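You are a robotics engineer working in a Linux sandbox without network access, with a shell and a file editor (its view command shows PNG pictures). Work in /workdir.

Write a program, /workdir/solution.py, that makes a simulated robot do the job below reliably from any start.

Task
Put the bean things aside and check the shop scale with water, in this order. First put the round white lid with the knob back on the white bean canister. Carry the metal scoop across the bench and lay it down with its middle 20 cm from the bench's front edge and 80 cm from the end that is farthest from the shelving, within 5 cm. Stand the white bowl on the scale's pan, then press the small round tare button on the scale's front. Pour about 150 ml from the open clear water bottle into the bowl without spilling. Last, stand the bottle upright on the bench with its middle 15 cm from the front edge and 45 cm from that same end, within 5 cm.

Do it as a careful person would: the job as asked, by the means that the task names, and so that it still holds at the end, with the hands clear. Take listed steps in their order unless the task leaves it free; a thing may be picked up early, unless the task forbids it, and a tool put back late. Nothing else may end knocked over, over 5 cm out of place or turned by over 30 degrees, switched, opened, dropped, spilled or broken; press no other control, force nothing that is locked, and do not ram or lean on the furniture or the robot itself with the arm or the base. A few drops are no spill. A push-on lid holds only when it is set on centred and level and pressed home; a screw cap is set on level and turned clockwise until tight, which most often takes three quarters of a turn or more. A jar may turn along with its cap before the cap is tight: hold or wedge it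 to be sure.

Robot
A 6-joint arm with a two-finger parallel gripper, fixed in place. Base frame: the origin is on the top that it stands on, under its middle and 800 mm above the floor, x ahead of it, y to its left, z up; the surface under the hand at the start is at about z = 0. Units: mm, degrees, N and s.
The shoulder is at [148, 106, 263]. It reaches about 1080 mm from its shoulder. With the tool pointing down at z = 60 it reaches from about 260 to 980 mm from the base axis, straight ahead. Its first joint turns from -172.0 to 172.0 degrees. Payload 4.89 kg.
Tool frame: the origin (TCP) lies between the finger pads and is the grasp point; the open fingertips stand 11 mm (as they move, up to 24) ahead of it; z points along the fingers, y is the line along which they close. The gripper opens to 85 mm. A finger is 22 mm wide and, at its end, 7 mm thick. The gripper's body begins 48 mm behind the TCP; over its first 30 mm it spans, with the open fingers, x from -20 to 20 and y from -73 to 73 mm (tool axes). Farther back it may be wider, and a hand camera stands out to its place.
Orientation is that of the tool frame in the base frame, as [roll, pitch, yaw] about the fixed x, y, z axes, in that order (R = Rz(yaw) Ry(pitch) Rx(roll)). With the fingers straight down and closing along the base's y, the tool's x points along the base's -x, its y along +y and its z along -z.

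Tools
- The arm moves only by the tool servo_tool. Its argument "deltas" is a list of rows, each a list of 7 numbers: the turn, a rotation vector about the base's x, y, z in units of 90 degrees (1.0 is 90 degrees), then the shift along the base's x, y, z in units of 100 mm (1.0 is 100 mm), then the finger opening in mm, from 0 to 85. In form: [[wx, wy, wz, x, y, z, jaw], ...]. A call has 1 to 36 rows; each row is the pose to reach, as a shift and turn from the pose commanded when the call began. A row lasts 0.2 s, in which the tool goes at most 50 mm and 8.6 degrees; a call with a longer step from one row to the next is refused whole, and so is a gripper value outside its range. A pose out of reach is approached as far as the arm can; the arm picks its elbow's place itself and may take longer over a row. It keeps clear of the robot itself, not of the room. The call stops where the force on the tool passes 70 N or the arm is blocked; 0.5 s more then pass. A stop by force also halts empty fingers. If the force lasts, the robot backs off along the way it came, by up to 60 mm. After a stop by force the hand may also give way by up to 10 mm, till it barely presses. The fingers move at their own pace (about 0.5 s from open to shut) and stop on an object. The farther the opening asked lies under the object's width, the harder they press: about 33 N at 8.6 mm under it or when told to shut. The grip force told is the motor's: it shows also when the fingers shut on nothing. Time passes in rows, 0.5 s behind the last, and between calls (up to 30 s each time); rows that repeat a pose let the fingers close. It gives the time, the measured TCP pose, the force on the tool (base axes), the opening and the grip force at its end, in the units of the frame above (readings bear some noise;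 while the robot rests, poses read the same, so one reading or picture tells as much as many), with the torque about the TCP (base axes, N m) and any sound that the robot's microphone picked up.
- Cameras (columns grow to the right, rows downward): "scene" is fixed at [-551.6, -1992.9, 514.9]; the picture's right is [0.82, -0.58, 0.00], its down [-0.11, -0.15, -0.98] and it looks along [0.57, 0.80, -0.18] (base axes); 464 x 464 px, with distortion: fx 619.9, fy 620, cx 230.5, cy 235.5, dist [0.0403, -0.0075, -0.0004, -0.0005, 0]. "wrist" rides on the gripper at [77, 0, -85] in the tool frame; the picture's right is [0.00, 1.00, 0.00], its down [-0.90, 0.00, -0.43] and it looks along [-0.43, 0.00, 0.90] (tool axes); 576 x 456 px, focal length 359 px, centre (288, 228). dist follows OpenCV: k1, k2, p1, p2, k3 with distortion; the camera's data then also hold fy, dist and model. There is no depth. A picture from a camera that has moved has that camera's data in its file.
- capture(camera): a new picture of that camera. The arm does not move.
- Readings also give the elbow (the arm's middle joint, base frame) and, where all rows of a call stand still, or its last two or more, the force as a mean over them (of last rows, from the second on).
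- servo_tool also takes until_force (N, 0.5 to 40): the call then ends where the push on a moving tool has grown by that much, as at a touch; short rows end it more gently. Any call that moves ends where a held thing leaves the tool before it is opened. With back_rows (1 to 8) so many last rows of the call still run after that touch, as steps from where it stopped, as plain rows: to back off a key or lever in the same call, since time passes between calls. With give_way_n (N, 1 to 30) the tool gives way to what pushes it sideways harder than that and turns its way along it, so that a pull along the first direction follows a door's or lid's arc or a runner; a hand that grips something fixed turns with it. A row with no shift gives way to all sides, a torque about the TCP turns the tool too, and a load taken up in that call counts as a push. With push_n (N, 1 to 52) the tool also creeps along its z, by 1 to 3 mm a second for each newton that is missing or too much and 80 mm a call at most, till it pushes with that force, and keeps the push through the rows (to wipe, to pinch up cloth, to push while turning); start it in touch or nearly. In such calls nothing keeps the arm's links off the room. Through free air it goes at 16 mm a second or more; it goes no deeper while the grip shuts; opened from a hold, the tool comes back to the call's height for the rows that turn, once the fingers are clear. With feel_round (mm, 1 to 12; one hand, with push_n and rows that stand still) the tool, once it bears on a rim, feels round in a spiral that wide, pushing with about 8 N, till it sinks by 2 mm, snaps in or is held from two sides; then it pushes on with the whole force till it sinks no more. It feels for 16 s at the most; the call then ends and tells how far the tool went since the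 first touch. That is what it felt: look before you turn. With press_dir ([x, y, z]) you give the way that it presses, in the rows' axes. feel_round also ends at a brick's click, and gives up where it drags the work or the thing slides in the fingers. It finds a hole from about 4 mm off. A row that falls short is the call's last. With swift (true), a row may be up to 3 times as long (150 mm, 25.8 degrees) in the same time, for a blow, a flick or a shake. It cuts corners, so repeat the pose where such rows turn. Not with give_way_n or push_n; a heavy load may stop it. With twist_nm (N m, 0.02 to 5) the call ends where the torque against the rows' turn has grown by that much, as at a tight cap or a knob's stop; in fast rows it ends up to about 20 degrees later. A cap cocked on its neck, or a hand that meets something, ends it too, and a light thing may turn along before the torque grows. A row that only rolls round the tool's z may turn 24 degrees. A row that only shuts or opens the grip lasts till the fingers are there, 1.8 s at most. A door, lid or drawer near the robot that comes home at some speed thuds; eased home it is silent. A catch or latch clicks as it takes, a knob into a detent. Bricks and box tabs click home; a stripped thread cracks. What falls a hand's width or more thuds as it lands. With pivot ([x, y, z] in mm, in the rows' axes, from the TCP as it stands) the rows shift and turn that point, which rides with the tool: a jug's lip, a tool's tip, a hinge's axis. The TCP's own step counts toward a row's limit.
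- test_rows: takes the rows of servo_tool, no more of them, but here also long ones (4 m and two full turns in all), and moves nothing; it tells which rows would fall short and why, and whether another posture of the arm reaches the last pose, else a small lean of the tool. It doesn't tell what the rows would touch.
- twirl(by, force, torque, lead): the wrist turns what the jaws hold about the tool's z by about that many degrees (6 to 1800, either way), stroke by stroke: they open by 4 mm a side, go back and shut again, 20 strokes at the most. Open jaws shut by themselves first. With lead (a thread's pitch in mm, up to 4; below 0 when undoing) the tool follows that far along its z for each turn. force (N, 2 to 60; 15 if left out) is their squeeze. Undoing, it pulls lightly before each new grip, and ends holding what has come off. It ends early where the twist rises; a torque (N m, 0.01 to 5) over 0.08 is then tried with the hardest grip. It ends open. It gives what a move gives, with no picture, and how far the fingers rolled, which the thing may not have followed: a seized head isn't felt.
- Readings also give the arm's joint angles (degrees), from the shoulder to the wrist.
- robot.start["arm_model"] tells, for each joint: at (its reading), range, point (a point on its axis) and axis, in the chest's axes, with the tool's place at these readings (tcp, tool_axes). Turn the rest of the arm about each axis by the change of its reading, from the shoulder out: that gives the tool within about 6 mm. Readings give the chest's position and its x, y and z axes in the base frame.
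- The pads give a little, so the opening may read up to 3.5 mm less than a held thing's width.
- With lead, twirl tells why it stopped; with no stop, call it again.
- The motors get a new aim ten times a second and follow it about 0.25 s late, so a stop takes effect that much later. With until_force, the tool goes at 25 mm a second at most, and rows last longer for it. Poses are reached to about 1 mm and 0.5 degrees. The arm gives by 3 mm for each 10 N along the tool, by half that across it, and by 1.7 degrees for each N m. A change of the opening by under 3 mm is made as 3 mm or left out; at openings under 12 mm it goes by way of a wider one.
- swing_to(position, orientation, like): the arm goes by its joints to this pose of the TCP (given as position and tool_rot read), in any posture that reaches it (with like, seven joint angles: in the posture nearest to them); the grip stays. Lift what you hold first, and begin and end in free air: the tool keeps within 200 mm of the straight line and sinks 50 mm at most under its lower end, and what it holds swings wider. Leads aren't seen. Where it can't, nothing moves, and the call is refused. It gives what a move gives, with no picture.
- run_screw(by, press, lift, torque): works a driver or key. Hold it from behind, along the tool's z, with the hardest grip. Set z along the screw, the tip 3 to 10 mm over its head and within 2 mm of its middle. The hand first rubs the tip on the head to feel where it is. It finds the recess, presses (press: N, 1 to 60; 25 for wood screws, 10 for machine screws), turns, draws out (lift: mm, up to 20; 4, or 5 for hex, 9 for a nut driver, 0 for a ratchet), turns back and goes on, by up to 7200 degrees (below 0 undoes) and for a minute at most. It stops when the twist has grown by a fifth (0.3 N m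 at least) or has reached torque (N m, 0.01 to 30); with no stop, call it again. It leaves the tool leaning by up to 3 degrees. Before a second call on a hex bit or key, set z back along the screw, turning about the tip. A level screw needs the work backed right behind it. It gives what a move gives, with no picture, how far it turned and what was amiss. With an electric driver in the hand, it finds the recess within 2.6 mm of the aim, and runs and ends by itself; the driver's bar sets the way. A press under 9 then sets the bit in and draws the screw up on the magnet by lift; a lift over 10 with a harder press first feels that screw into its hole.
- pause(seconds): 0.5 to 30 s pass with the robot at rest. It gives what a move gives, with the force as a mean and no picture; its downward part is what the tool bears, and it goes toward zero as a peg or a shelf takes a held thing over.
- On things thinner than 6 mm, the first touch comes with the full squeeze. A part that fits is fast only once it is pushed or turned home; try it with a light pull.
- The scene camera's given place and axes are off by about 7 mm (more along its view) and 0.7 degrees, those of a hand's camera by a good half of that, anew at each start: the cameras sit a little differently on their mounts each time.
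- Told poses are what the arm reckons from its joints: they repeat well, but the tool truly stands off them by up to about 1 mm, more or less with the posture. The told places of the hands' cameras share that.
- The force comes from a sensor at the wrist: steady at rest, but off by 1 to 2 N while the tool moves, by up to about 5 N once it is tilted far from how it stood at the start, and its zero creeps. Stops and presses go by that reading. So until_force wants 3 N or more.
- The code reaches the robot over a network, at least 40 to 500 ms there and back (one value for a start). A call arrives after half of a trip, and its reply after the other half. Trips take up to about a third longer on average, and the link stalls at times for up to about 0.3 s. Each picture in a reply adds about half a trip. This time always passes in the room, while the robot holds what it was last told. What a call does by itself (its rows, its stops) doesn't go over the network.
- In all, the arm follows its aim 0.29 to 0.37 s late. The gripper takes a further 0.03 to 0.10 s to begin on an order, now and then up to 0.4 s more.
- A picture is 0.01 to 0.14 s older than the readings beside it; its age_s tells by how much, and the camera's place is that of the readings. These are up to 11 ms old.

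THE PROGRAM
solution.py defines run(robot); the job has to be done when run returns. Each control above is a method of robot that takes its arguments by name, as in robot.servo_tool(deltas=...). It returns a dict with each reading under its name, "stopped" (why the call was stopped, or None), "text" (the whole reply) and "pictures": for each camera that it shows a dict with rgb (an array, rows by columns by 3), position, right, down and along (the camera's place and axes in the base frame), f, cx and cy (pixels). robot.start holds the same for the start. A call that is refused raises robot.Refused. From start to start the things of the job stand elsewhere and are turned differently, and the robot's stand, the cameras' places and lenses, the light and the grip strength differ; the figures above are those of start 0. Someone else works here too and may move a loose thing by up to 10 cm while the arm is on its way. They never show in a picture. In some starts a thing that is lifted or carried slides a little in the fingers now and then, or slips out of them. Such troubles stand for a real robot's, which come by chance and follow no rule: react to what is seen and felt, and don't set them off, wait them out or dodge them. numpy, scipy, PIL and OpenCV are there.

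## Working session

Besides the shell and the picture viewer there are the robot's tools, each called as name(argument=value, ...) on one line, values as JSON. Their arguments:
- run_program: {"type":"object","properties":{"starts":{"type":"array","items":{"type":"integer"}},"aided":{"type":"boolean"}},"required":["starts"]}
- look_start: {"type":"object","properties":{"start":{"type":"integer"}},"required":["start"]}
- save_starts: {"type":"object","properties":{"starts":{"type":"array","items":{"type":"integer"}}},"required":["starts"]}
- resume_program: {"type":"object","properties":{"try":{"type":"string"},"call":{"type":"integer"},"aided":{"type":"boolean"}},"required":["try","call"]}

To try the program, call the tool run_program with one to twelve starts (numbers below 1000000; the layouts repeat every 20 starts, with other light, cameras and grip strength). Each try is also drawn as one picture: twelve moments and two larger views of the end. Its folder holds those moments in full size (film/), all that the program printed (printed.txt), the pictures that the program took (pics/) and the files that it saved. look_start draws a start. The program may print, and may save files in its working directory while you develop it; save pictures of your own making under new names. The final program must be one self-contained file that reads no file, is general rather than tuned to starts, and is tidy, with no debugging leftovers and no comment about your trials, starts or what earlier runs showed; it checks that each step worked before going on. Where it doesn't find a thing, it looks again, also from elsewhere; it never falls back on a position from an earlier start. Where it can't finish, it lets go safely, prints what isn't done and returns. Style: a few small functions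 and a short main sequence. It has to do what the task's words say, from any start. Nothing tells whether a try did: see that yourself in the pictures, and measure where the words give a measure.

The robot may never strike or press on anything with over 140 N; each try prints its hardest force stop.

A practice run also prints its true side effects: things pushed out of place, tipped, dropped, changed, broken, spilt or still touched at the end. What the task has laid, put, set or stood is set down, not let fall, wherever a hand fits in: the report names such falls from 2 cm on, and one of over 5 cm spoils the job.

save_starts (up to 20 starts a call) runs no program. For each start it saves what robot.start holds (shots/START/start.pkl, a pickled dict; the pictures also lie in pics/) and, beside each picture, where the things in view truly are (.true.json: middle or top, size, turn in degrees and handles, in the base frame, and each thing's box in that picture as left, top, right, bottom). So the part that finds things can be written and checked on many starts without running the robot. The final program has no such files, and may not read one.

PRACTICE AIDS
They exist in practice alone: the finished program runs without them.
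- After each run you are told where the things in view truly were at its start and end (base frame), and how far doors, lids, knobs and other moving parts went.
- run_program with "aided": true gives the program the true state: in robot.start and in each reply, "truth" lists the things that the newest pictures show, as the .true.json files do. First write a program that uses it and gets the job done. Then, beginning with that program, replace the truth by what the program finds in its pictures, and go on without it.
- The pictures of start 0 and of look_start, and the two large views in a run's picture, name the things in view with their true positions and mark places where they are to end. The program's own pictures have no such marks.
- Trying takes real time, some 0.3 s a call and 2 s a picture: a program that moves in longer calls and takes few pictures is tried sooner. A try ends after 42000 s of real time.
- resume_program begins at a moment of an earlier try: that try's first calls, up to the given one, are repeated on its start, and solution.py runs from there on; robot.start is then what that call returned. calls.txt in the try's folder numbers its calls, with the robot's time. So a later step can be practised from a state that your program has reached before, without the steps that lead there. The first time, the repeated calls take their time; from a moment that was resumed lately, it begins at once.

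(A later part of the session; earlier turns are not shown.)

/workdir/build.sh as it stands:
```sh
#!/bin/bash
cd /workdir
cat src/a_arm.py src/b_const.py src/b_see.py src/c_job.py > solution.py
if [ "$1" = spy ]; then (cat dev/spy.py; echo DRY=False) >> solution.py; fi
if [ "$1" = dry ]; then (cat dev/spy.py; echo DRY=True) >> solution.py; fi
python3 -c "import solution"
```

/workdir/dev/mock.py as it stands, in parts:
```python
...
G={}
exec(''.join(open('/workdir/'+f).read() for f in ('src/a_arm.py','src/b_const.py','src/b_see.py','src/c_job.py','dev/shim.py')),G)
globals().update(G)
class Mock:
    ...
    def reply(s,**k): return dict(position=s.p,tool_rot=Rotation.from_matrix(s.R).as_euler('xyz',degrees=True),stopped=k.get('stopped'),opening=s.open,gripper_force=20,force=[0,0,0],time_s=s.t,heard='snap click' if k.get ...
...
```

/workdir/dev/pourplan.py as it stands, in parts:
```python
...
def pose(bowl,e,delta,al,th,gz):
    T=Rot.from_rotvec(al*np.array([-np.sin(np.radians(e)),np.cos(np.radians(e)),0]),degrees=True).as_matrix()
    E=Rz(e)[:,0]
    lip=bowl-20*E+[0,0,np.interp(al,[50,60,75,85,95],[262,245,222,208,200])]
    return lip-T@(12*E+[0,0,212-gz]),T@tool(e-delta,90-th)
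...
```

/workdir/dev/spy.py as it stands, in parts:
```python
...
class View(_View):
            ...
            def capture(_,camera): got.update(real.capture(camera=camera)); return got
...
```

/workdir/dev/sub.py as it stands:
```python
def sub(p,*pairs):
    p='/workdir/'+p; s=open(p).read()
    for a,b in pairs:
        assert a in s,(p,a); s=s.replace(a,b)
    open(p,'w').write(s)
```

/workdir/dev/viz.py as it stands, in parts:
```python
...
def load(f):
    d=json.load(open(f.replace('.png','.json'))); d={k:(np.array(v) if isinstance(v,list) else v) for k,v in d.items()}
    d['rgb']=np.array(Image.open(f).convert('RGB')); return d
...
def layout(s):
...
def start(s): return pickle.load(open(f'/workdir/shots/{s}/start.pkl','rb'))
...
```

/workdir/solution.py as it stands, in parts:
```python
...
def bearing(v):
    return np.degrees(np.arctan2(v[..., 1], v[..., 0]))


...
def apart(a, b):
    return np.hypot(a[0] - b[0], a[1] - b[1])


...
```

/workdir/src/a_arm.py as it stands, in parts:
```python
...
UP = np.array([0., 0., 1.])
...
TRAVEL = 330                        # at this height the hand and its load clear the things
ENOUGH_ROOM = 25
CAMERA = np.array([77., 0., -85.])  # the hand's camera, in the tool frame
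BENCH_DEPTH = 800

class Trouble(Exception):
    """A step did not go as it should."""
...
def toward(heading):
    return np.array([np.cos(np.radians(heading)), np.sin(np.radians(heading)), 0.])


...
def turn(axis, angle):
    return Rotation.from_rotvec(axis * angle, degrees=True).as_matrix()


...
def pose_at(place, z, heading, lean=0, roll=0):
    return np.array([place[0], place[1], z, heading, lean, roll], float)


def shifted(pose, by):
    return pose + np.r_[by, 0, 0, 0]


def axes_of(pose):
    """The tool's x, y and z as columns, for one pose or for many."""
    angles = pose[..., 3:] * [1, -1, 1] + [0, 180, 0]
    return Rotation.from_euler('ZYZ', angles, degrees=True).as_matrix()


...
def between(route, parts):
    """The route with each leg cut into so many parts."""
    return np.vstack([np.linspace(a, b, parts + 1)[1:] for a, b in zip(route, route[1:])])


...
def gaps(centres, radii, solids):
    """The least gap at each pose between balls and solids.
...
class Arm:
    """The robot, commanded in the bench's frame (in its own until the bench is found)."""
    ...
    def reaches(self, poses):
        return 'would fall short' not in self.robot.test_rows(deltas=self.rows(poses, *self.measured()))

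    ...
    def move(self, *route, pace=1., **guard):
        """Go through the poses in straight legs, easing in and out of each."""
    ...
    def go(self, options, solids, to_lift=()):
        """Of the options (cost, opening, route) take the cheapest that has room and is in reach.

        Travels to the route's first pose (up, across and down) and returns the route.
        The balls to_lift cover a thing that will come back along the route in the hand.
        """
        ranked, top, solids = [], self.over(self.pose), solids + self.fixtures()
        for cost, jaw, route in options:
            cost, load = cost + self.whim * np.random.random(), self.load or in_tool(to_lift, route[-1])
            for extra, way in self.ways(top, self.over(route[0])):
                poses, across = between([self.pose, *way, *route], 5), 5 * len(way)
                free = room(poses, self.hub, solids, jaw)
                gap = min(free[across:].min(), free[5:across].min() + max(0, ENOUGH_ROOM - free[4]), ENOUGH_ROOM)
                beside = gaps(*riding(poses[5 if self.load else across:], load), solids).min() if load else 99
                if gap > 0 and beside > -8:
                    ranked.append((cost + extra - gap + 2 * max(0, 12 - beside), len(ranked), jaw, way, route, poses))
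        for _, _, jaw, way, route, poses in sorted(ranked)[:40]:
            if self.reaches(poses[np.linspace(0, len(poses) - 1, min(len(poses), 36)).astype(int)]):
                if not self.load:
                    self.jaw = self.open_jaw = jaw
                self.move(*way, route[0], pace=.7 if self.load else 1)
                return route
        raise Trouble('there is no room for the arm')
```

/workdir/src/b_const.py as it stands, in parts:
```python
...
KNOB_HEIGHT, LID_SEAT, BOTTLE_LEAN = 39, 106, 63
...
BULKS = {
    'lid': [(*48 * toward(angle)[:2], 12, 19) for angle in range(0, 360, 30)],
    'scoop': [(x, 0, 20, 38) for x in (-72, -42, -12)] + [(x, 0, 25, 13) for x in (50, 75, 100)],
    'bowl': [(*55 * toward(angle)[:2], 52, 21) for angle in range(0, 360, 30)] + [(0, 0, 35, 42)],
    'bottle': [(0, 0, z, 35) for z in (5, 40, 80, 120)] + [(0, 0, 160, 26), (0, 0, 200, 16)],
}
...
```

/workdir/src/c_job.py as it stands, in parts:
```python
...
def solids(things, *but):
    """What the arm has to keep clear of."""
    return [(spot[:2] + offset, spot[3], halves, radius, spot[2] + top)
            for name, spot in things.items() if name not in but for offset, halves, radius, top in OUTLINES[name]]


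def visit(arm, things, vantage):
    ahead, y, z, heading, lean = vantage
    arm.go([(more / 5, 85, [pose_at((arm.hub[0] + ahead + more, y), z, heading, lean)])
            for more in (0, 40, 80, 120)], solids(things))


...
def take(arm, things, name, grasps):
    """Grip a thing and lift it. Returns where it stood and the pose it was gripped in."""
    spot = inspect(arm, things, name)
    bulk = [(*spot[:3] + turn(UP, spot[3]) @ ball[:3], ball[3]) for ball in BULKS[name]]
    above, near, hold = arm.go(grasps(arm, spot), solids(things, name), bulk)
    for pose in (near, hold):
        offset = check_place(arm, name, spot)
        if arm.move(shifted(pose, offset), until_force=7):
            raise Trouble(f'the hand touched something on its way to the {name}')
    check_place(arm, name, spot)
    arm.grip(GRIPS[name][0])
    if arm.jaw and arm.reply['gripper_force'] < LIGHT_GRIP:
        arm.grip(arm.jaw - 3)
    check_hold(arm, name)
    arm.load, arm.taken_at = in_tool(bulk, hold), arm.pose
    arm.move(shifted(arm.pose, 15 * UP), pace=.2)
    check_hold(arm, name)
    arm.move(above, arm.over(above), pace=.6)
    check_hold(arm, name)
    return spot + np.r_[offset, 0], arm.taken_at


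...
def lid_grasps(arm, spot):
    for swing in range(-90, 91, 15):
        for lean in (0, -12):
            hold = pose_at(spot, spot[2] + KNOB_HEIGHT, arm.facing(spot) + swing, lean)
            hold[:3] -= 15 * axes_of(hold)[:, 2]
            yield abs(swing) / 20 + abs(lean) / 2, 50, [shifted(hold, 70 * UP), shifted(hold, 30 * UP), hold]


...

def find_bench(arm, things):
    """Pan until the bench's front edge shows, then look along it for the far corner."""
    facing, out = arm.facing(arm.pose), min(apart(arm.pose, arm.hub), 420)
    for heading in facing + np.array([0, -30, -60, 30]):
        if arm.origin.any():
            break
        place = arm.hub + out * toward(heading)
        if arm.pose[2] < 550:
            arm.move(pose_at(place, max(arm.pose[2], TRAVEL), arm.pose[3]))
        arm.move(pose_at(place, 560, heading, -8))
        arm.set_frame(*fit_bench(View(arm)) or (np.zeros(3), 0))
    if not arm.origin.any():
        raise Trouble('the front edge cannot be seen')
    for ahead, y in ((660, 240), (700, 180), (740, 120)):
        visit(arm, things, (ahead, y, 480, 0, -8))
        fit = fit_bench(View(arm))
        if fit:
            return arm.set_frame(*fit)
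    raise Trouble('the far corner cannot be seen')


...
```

```bash
cd /workdir; cat dev/viz.py | head -30; python3 -c "
import sys; sys.path.insert(0,'dev')
import pickle,glob,numpy as np, viz
import solution as S
for s in sorted(int(p.split('/')[1]) for p in glob.glob('shots/*/start.pkl')):
    d=pickle.load(open(f'shots/{s}/start.pkl','rb'))
    th,R,o,yaw=viz.layout(s)
    p=np.array(d['position']); f=S.bearing(p-S.HUB)
    print(s,s%20,round(yaw),'hub',np.round((S.HUB-o)@R)[:2],'tcp',np.round((p-o)@R),'facing',round(f),round(f-yaw),'r',round(S.apart(p,S.HUB)))
"
```

```text
import numpy as np, cv2, json
from PIL import Image
def load(f):
    d=json.load(open(f.replace('.png','.json'))); d={k:(np.array(v) if isinstance(v,list) else v) for k,v in d.items()}
    d['rgb']=np.array(Image.open(f).convert('RGB')); return d
def proj(c,P):
    d=np.asarray(P,float)-c['position']; z=d@c['along']; x=d@c['right']/z; y=d@c['down']/z
    if 'dist' in c:
        r2=x*x+y*y; k=1+c['dist'][0]*r2+c['dist'][1]*r2*r2; x=x*k;y=y*k
    return np.stack([c['f']*x+c['cx'],c.get('fy',c['f'])*y+c['cy']],-1)
def side(c,xy,w,h,s=3,z0=-10,ex=None):
    d=np.array([*xy,0.])-c['position']; d[2]=0; d/=np.linalg.norm(d); ex=np.array([d[1],-d[0],0]) if ex is None else ex
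    a,b=np.meshgrid(np.arange(-w,w,1/s),np.arange(h,z0,-1/s))
    uv=proj(c,np.array([*xy,0])+a[...,None]*ex+b[...,None]*np.array([0,0,1.])).astype(np.float32)
    im=cv2.remap(c['rgb'],uv[...,0],uv[...,1],cv2.INTER_CUBIC); im=np.clip(im*1.3,0,255).astype(np.uint8)
    for z in range(0,h,10):
        y=int((h-z)*s); cv2.line(im,(0,y),(12,y),(255,255,0)); 
        if z%20==0: cv2.putText(im,str(z),(14,y+4),0,.35,(255,255,0))
    for x in range(-(w//10)*10,w,10): cv2.line(im,(int((x+w)*s),0),(int((x+w)*s),16 if x==0 else 8),(255,255,0))
    return im
import pickle
from scipy.spatial.transform import Rotation as Rot
def Rz(a): return Rot.from_euler('z',a,degrees=True).as_matrix()
def layout(s):
    th={}
    for k in (s%20,s%20+20,s%20+40):
      for c in ('scene','wrist'):
        for t in json.load(open(f'/workdir/shots/{k}/pics/000_{c}.true.json'))['things']:
            n=t['name']
            if n=='lid': n+=str(int(t['size'][0]))
0 0 -45 hub [-327.   35.] tcp [107. 209. 407.] facing -23 22 r 467
1 1 -45 hub [-327.   35.] tcp [ 234. -240.  323.] facing -71 -26 r 624
2 2 -45 hub [-327.  -15.] tcp [211. 107. 353.] facing -32 13 r 552
3 3 0 hub [-310.  -57.] tcp [ 49.  98. 330.] facing 23 23 r 391
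4 4 0 hub [-310.  -57.] tcp [ 182. -182.  350.] facing -14 -14 r 508
5 5 -45 hub [-327.   35.] tcp [ 172. -153.  382.] facing -66 -21 r 533
6 6 -45 hub [-327.   35.] tcp [234. -55. 324.] facing -54 -9 r 568
7 7 0 hub [-310.  -57.] tcp [ 127. -404.  390.] facing -38 -38 r 558
8 8 0 hub [-310.  -57.] tcp [195.  58. 304.] facing 13 13 r 518
9 9 -45 hub [-328.   36.] tcp [198. 134. 317.] facing -34 11 r 535
10 10 45 hub [-277.  -99.] tcp [153.  66. 409.] facing 66 21 r 461
11 11 0 hub [-310.  -57.] tcp [  56. -364.  392.] facing -40 -40 r 478
12 12 -45 hub [-327.  -15.] tcp [217.   6. 366.] facing -43 2 r 544
13 13 -45 hub [-277.  -65.] tcp [115. -90. 305.] facing -49 -4 r 393
14 14 -45 hub [-328.  -15.] tcp [ 192. -129.  363.] facing -57 -12 r 532
15 15 -45 hub [-327.  -15.] tcp [195.   5. 316.] facing -43 2 r 522
16 16 -45 hub [-328.   36.] tcp [185. -77. 336.] facing -57 -12 r 525
17 17 -45 hub [-328.  -15.] tcp [ -7. 302. 359.] facing 0 45 r 451
18 18 -45 hub [-328.  -15.] tcp [ 53. 126. 342.] facing -25 20 r 406
19 19 -45 hub [-328.  -15.] tcp [127. 164. 313.] facing -24 21 r 489
20 0 -45 hub [-327.   35.] tcp [ 21. 262. 344.] facing -12 33 r 416
21 1 -45 hub [-327.   35.] tcp [ 132. -379.  406.] facing -87 -42 r 618
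22 2 -45 hub [-327.  -15.] tcp [181. -32. 316.] facing -47 -2 r 508
23 3 0 hub [-310.  -57.] tcp [-18. 287. 302.] facing 50 50 r 451
24 4 0 hub [-310.  -57.] tcp [-16. 204. 360.] facing 42 42 r 393
25 5 -45 hub [-327.   35.] tcp [247. 112. 315.] facing -37 8 r 579
26 6 -45 hub [-327.   35.] tcp [155.  17. 395.] facing -47 -2 r 482
27 7 0 hub [-310.  -57.] tcp [ 72. 190. 384.] facing 33 33 r 455
28 8 0 hub [-310.  -57.] tcp [ 260. -156.  374.] facing -10 -10 r 579
29 9 -45 hub [-328.   36.] tcp [-31. 325. 409.] facing -1 44 r 414
30 10 45 hub [-277.  -99.] tcp [232. 167. 346.] facing 73 28 r 575
31 11 0 hub [-310.  -57.] tcp [ 231. -265.  364.] facing -21 -21 r 580
32 12 -45 hub [-327.  -15.] tcp [  28. -341.  399.] facing -88 -43 r 482
33 13 -45 hub [-277.  -65.] tcp [115. 246. 343.] facing -7 38 r 501
34 14 -45 hub [-328.  -15.] tcp [ 10. 225. 388.] facing -10 35 r 415
35 15 -45 hub [-327.  -15.] tcp [226. 188. 362.] facing -25 20 r 589
36 16 -45 hub [-328.   36.] tcp [ 98. 198. 396.] facing -24 21 r 455
37 17 -45 hub [-328.  -15.] tcp [ 50. 183. 376.] facing -17 28 r 426
38 18 -45 hub [-328.  -15.] tcp [ 16. 217. 375.] facing -11 34 r 415
39 19 -45 hub [-328.  -15.] tcp [ 115. -190.  309.] facing -67 -22 r 476
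40 0 -45 hub [-327.   35.] tcp [163. -74. 375.] facing -58 -13 r 502
41 1 -45 hub [-327.   35.] tcp [191. -17. 355.] facing -51 -6 r 520
42 2 -45 hub [-327.  -15.] tcp [185. 216. 366.] facing -21 24 r 561
43 3 0 hub [-310.  -57.] tcp [195. 217. 307.] facing 28 28 r 575
44 4 0 hub [-310.  -57.] tcp [198. 145. 349.] facing 22 22 r 547
45 5 -45 hub [-327.   35.] tcp [247. 116. 343.] facing -37 8 r 579
46 6 -45 hub [-327.   35.] tcp [135. 238. 388.] facing -21 24 r 505
47 7 0 hub [-310.  -57.] tcp [  64. -192.  306.] facing -20 -20 r 398
48 8 0 hub [-310.  -57.] tcp [ 58.  11. 316.] facing 11 11 r 374
49 9 -45 hub [-328.   36.] tcp [153. 134. 320.] facing -33 12 r 490
50 10 45 hub [-277.  -99.] tcp [ 294. -198.  329.] facing 35 -10 r 580
51 11 0 hub [-310.  -57.] tcp [ 112. -393.  304.] facing -39 -39 r 539
52 12 -45 hub [-327.  -15.] tcp [  60. -236.  378.] facing -75 -30 r 445
53 13 -45 hub [-277.  -65.] tcp [ 246. -268.  400.] facing -66 -21 r 561
54 14 -45 hub [-328.  -15.] tcp [101. -67. 381.] facing -52 -7 r 432
55 15 -45 hub [-327.  -15.] tcp [-52. 281. 398.] facing 2 47 r 404
56 16 -45 hub [-328.   36.] tcp [170. 232. 398.] facing -23 22 r 535
57 17 -45 hub [-328.  -15.] tcp [182. 208. 302.] facing -21 24 r 556
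58 18 -45 hub [-328.  -15.] tcp [-19. 199. 351.] facing -10 35 r 375
59 19 -45 hub [-328.  -15.] tcp [  55. -225.  386.] facing -74 -29 r 437
270 10 45 hub [-277.  -99.] tcp [231. 109. 379.] facing 67 22 r 550
310 10 45 hub [-277.  -99.] tcp [-41. 213. 279.] facing 98 53 r 392
500001 1 -45 hub [-327.   35.] tcp [ 260. -158.  318.] facing -63 -18 r 618
500003 3 0 hub [-310.  -57.] tcp [ 251. -212.  368.] facing -15 -15 r 582
500004 4 0 hub [-310.  -57.] tcp [ 126. -372.  381.] facing -36 -36 r 538
500008 8 0 hub [-310.  -57.] tcp [ 206. -170.  375.] facing -12 -12 r 529
500010 10 45 hub [-277.  -99.] tcp [283. 145. 372.] facing 69 24 r 611
500012 12 -45 hub [-327.  -15.] tcp [116. -68. 350.] facing -52 -7 r 446
500019 19 -45 hub [-328.  -15.] tcp [159. -24. 306.] facing -46 -1 r 487
500021 1 -45 hub [-327.   35.] tcp [ 79.  61. 396.] facing -41 4 r 407
500023 3 0 hub [-310.  -57.] tcp [  13. -321.  324.] facing -39 -39 r 417
500024 4 0 hub [-310.  -57.] tcp [ 42.  86. 346.] facing 22 22 r 380
500028 8 0 hub [-310.  -57.] tcp [ 219. -292.  384.] facing -24 -24 r 579
500030 10 45 hub [-277.  -99.] tcp [  28. -359.  376.] facing 5 -40 r 401
500032 12 -45 hub [-327.  -15.] tcp [-38. 294. 408.] facing 2 47 r 423
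500039 19 -45 hub [-328.  -15.] tcp [153. 189. 350.] facing -22 23 r 522
500043 3 0 hub [-310.  -57.] tcp [ 157. -317.  358.] facing -29 -29 r 535
500050 10 45 hub [-277.  -99.] tcp [ 165. -141.  359.] facing 40 -5 r 445
500070 10 45 hub [-277.  -99.] tcp [ 77. 204. 312.] facing 86 41 r 466
500090 10 45 hub [-277.  -99.] tcp [ 154. -232.  328.] facing 28 -17 r 452
500110 10 45 hub [-277.  -99.] tcp [  83. -324.  299.] facing 13 -32 r 424
500130 10 45 hub [-277.  -99.] tcp [ 168. -125.  311.] facing 42 -3 r 446
```

```bash
cd /workdir && grep -H "left the tool" runs/0*/printed.txt | cut -c1-260; echo; cat runs/028_start7719/printed.txt; sed -n 80,100p runs/028_start7719/calls.txt; cat dev/logs.py
```

```text
runs/016_start108/printed.txt:While carrying the scoop across: stopped in row 5: the held thing left the tool; the commanded pose is now the measured one.
runs/016_start108/printed.txt:While carrying the scoop across: stopped in row 6: the held thing left the tool; the commanded pose is now the measured one.
runs/017_start207/printed.txt:While standing the bowl on the scale: stopped in row 7: the held thing left the tool; the commanded pose is now the measured one.
runs/018_start221/printed.txt:sco0.42/1 sco0.38/0 sco0.20/7 While carrying the scoop across: stopped in row 10: the held thing left the tool; the commanded pose is now the measured one.
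runs/021_start240/printed.txt:sco0.39/3 sco0.50/3 sco0.49/5 While carrying the scoop across: stopped in row 28: the held thing left the tool; the commanded pose is now the measured one.
runs/021_start243/printed.txt:sco0.55/1 sco0.53/2 sco0.62/0 While carrying the scoop across: stopped in row 5: the held thing left the tool; the commanded pose is now the measured one.
runs/021_start252/printed.txt:sco0.39/2 sco0.52/2 sco0.53/2 While carrying the scoop across: stopped in row 10: the held thing left the tool; the commanded pose is now the measured one.
runs/028_start7719/printed.txt:While standing the bowl on the scale: stopped in row 9: the held thing left the tool; the commanded pose is now the measured one.

inhand [ 1.5 -0.5 -2.2] 0.7 touch 1.0
touch 1.2
While standing the bowl on the scale: stopped in row 9: the held thing left the tool; the commanded pose is now the measured one.
While standing the bowl on the scale: there is no room for the arm.
While standing the bowl on the scale: there is no room for the arm.
While standing the bowl on the scale: there is no room for the arm.
While standing the bowl on the scale: there is no room for the arm.
While standing the bowl on the scale: there is no room for the arm.
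Not done: standing the bowl on the scale; taring the scale; pouring the water and standing the bottle down
80 122.1 s capture
81 122.4 s test_rows
82 125.4 s servo_tool
83 125.6 s capture
84 126.2 s test_rows
85 130.8 s servo_tool
86 131.0 s capture
87 133.9 s servo_tool
88 134.1 s capture
89 136.4 s servo_tool
90 136.6 s capture
91 137.9 s servo_tool
92 139.3 s servo_tool
93 141.7 s servo_tool
94 142.9 s servo_tool
95 144.1 s servo_tool
96 146.1 s servo_tool
97 146.3 s test_rows
98 150.7 s servo_tool
99 150.9 s capture
100 152.0 s test_rows
import pickle,cv2,numpy as np,glob
def entries(run):
    f=open(f'/workdir/runs/{run}/log.pkl','rb'); out=[]
    while True:
        try: out.append(pickle.load(f))
        except EOFError: return out
def rgb(e): return cv2.imdecode(np.frombuffer(e['png'],np.uint8),1)
def sheet(E,out,cols=4,scale=.75,label=None):
    T=[]
    for i,e in enumerate(E):
        im=e if isinstance(e,np.ndarray) else rgb(e); im=cv2.resize(im,None,fx=scale,fy=scale,interpolation=cv2.INTER_AREA if scale<1 else cv2.INTER_NEAREST)
        t=label[i] if label else '' if isinstance(e,np.ndarray) else e['tag'][:44]
        cv2.putText(im,t,(3,12),0,.42,(255,255,0)); T.append(im)
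    while len(T)%cols: T.append(T[0]*0)
    cv2.imwrite(out,np.vstack([np.hstack(T[i:i+cols]) for i in range(0,len(T),cols)])[...,::-1])
```

```bash
cd /workdir && cat src/a_arm.py src/b_const.py > solution.py && cat >> solution.py <<'EOF'

def run(robot):
    arm=Arm(robot); arm.jaw=0
    print(arm.pose.round(1),robot.start['opening'],robot.start['force'],robot.start['moment'])
    def show():
        t=robot.capture(camera='wrist').get('truth',[])
        for x in t:
            if 'bowl' in x['name']: print('  bowl-tcp',np.round(np.array(x['centre'])-arm.reply['position'],1),x.get('size'),x.get('foot_top_z'))
    show()
    for k in range(8):
        try: arm.move(shifted(arm.pose,20*UP),pace=.5)
        except Trouble as t: print(t); break
        print(arm.reply['position'],arm.reply['opening'],arm.reply['gripper_force'],arm.reply['force'],arm.reply['moment']); show()
    show()
EOF
echo ok
```

```text
ok
```

resume_program(try="028_start7719", call=92, aided=true)

```text
start 7719: the program ran to its end; ended at 147 s after 11 calls; force stops 0; side effects: stamp tipped; stamp was pushed out of place; picture: runs/032_start7719/film.png
truly, at the start (base frame, mm): bean canister middle [453.0, -236.0, 60.0], turned 126.0 degrees; flour scoop middle [376.0, -699.0, 21.0], turned -98.0 degrees; packing bench top top [302.0, -221.0, 0.0], turned -45.0 degrees; cereal bowl middle [579.0, -354.0, 34.0], turned 124.0 degrees; shop scale pan top [895.0, -491.0, 105.0], turned -45.0 degrees; shop scale tare button middle [822.0, -649.0, 64.0], slid to -0.0 (shut 0.0, open 2.0); water bottle middle [251.0, -603.0, 107.0], turned 61.0 degrees; price checker switch middle [630.0, -109.0, 284.0], turned to -7.0 degrees (shut -7.0, open 7.0); lid middle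 [334.0, -108.0, 22.0], turned -45.0 degrees; plastic bag middle [468.0, 43.0, 12.0], its own corners [[545.0, -131.0, 20.0], [650.0, -10.0, 24.0], [351.0, 225.0, 11.0], [267.0, 138.0, 18.0]], 68% lying open; lid middle [764.0, -254.0, 59.0], turned 45.0 degrees; food box middle [764.0, -254.0, 30.0], turned 45.0 degrees
truly, at the end (base frame, mm): bean canister middle [452.0, -236.0, 60.0], turned 126.0 degrees; flour scoop middle [145.0, -363.0, 21.0], turned -76.0 degrees; packing bench top top [302.0, -221.0, 0.0], turned -45.0 degrees; cereal bowl middle [551.0, -466.0, 36.0], turned 97.0 degrees; shop scale pan top [895.0, -491.0, 105.0], turned -45.0 degrees; shop scale tare button middle [822.0, -649.0, 64.0], slid to -0.0 (shut 0.0, open 2.0); water bottle middle [251.0, -603.0, 107.0], turned 61.0 degrees; lid middle [452.0, -236.0, 128.0], turned -54.0 degrees; rubber stamp middle [420.0, -554.0, 16.0], turned -44.0 degrees; ink pad middle [574.0, -595.0, 8.0], turned -47.0 degrees; lid middle [764.0, -254.0, 59.0], turned 45.0 degrees; food box middle [764.0, -254.0, 30.0], turned 45.0 degrees; right packing bench drawer middle [496.0, -534.0, -128.0], slid to 0.0 (shut 0.0, open 620.0); price checker switch middle [630.0, -109.0, 284.0], turned to -7.0 degrees (shut -7.0, open 7.0); shop scale middle [881.0, -505.0, 210.0], turned -45.0 degrees; price card middle [669.0, -717.0, 1.0], turned -42.0 degrees
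truly, parts that move: shop scale tare button slides from 0 (shut) to 2 (open) mm: -0 at the start, -0 to -0 on the way, -0 at the end; price checker switch turns from -7 (shut) to 7 (open) degrees: -7 at the start, -7 to -7 on the way, -7 at the end; left packing bench drawer slides from 0 (shut) to 620 (open) mm: 0 at the start, 0 to 0 on the way, 0 at the end; right packing bench drawer slides from 0 (shut) to 620 (open) mm: 0 at the start, 0 to 0 on the way, 0 at the end; top steel chest drawer slides from 0 (shut) to 455 (open) mm: 0 at the start, 0 to 0 on the way, 0 at the end
[ 552.3 -424.3   86.4   69.9   18.    89.4] 4.3 [0.1, -0.4, -3.5] [-0.15, 0.09, 0.03]
  bowl-tcp [ 25.7  68.3 -39.4] [150.0, 148.0, 68.0] [12.0, 82.0]
[551.7, -424.2, 106.7] 4.3 28.2 [0.2, 0.3, -2.9] [-0.27, 0.11, 0.01]
  bowl-tcp [ 26.3  68.2 -39.7] [150.0, 148.0, 68.0] [32.0, 102.0]
[552.7, -424.3, 126.0] 4.3 29.0 [0.1, 0.0, -3.6] [-0.2, 0.08, 0.02]
  bowl-tcp [ 25.3  68.3 -39. ] [150.0, 148.0, 68.0] [52.0, 122.0]
[552.5, -424.1, 146.9] 4.3 28.8 [-0.1, -0.1, -3.8] [-0.18, 0.04, -0.01]
  bowl-tcp [ 25.5  68.1 -39.9] [150.0, 148.0, 68.0] [71.0, 143.0]
[551.9, -424.6, 166.4] 4.3 28.4 [0.2, 0.4, -3.4] [-0.29, 0.11, 0.03]
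  bowl-tcp [ 25.1  67.6 -40.4] [150.0, 148.0, 68.0] [90.0, 162.0]
stopped in row 2: the held thing left the tool; the commanded pose is now the measured one
  bowl-tcp [  -4.3  -43.7 -152.3] [150.0, 148.0, 68.0] [0.0, 69.0]
```

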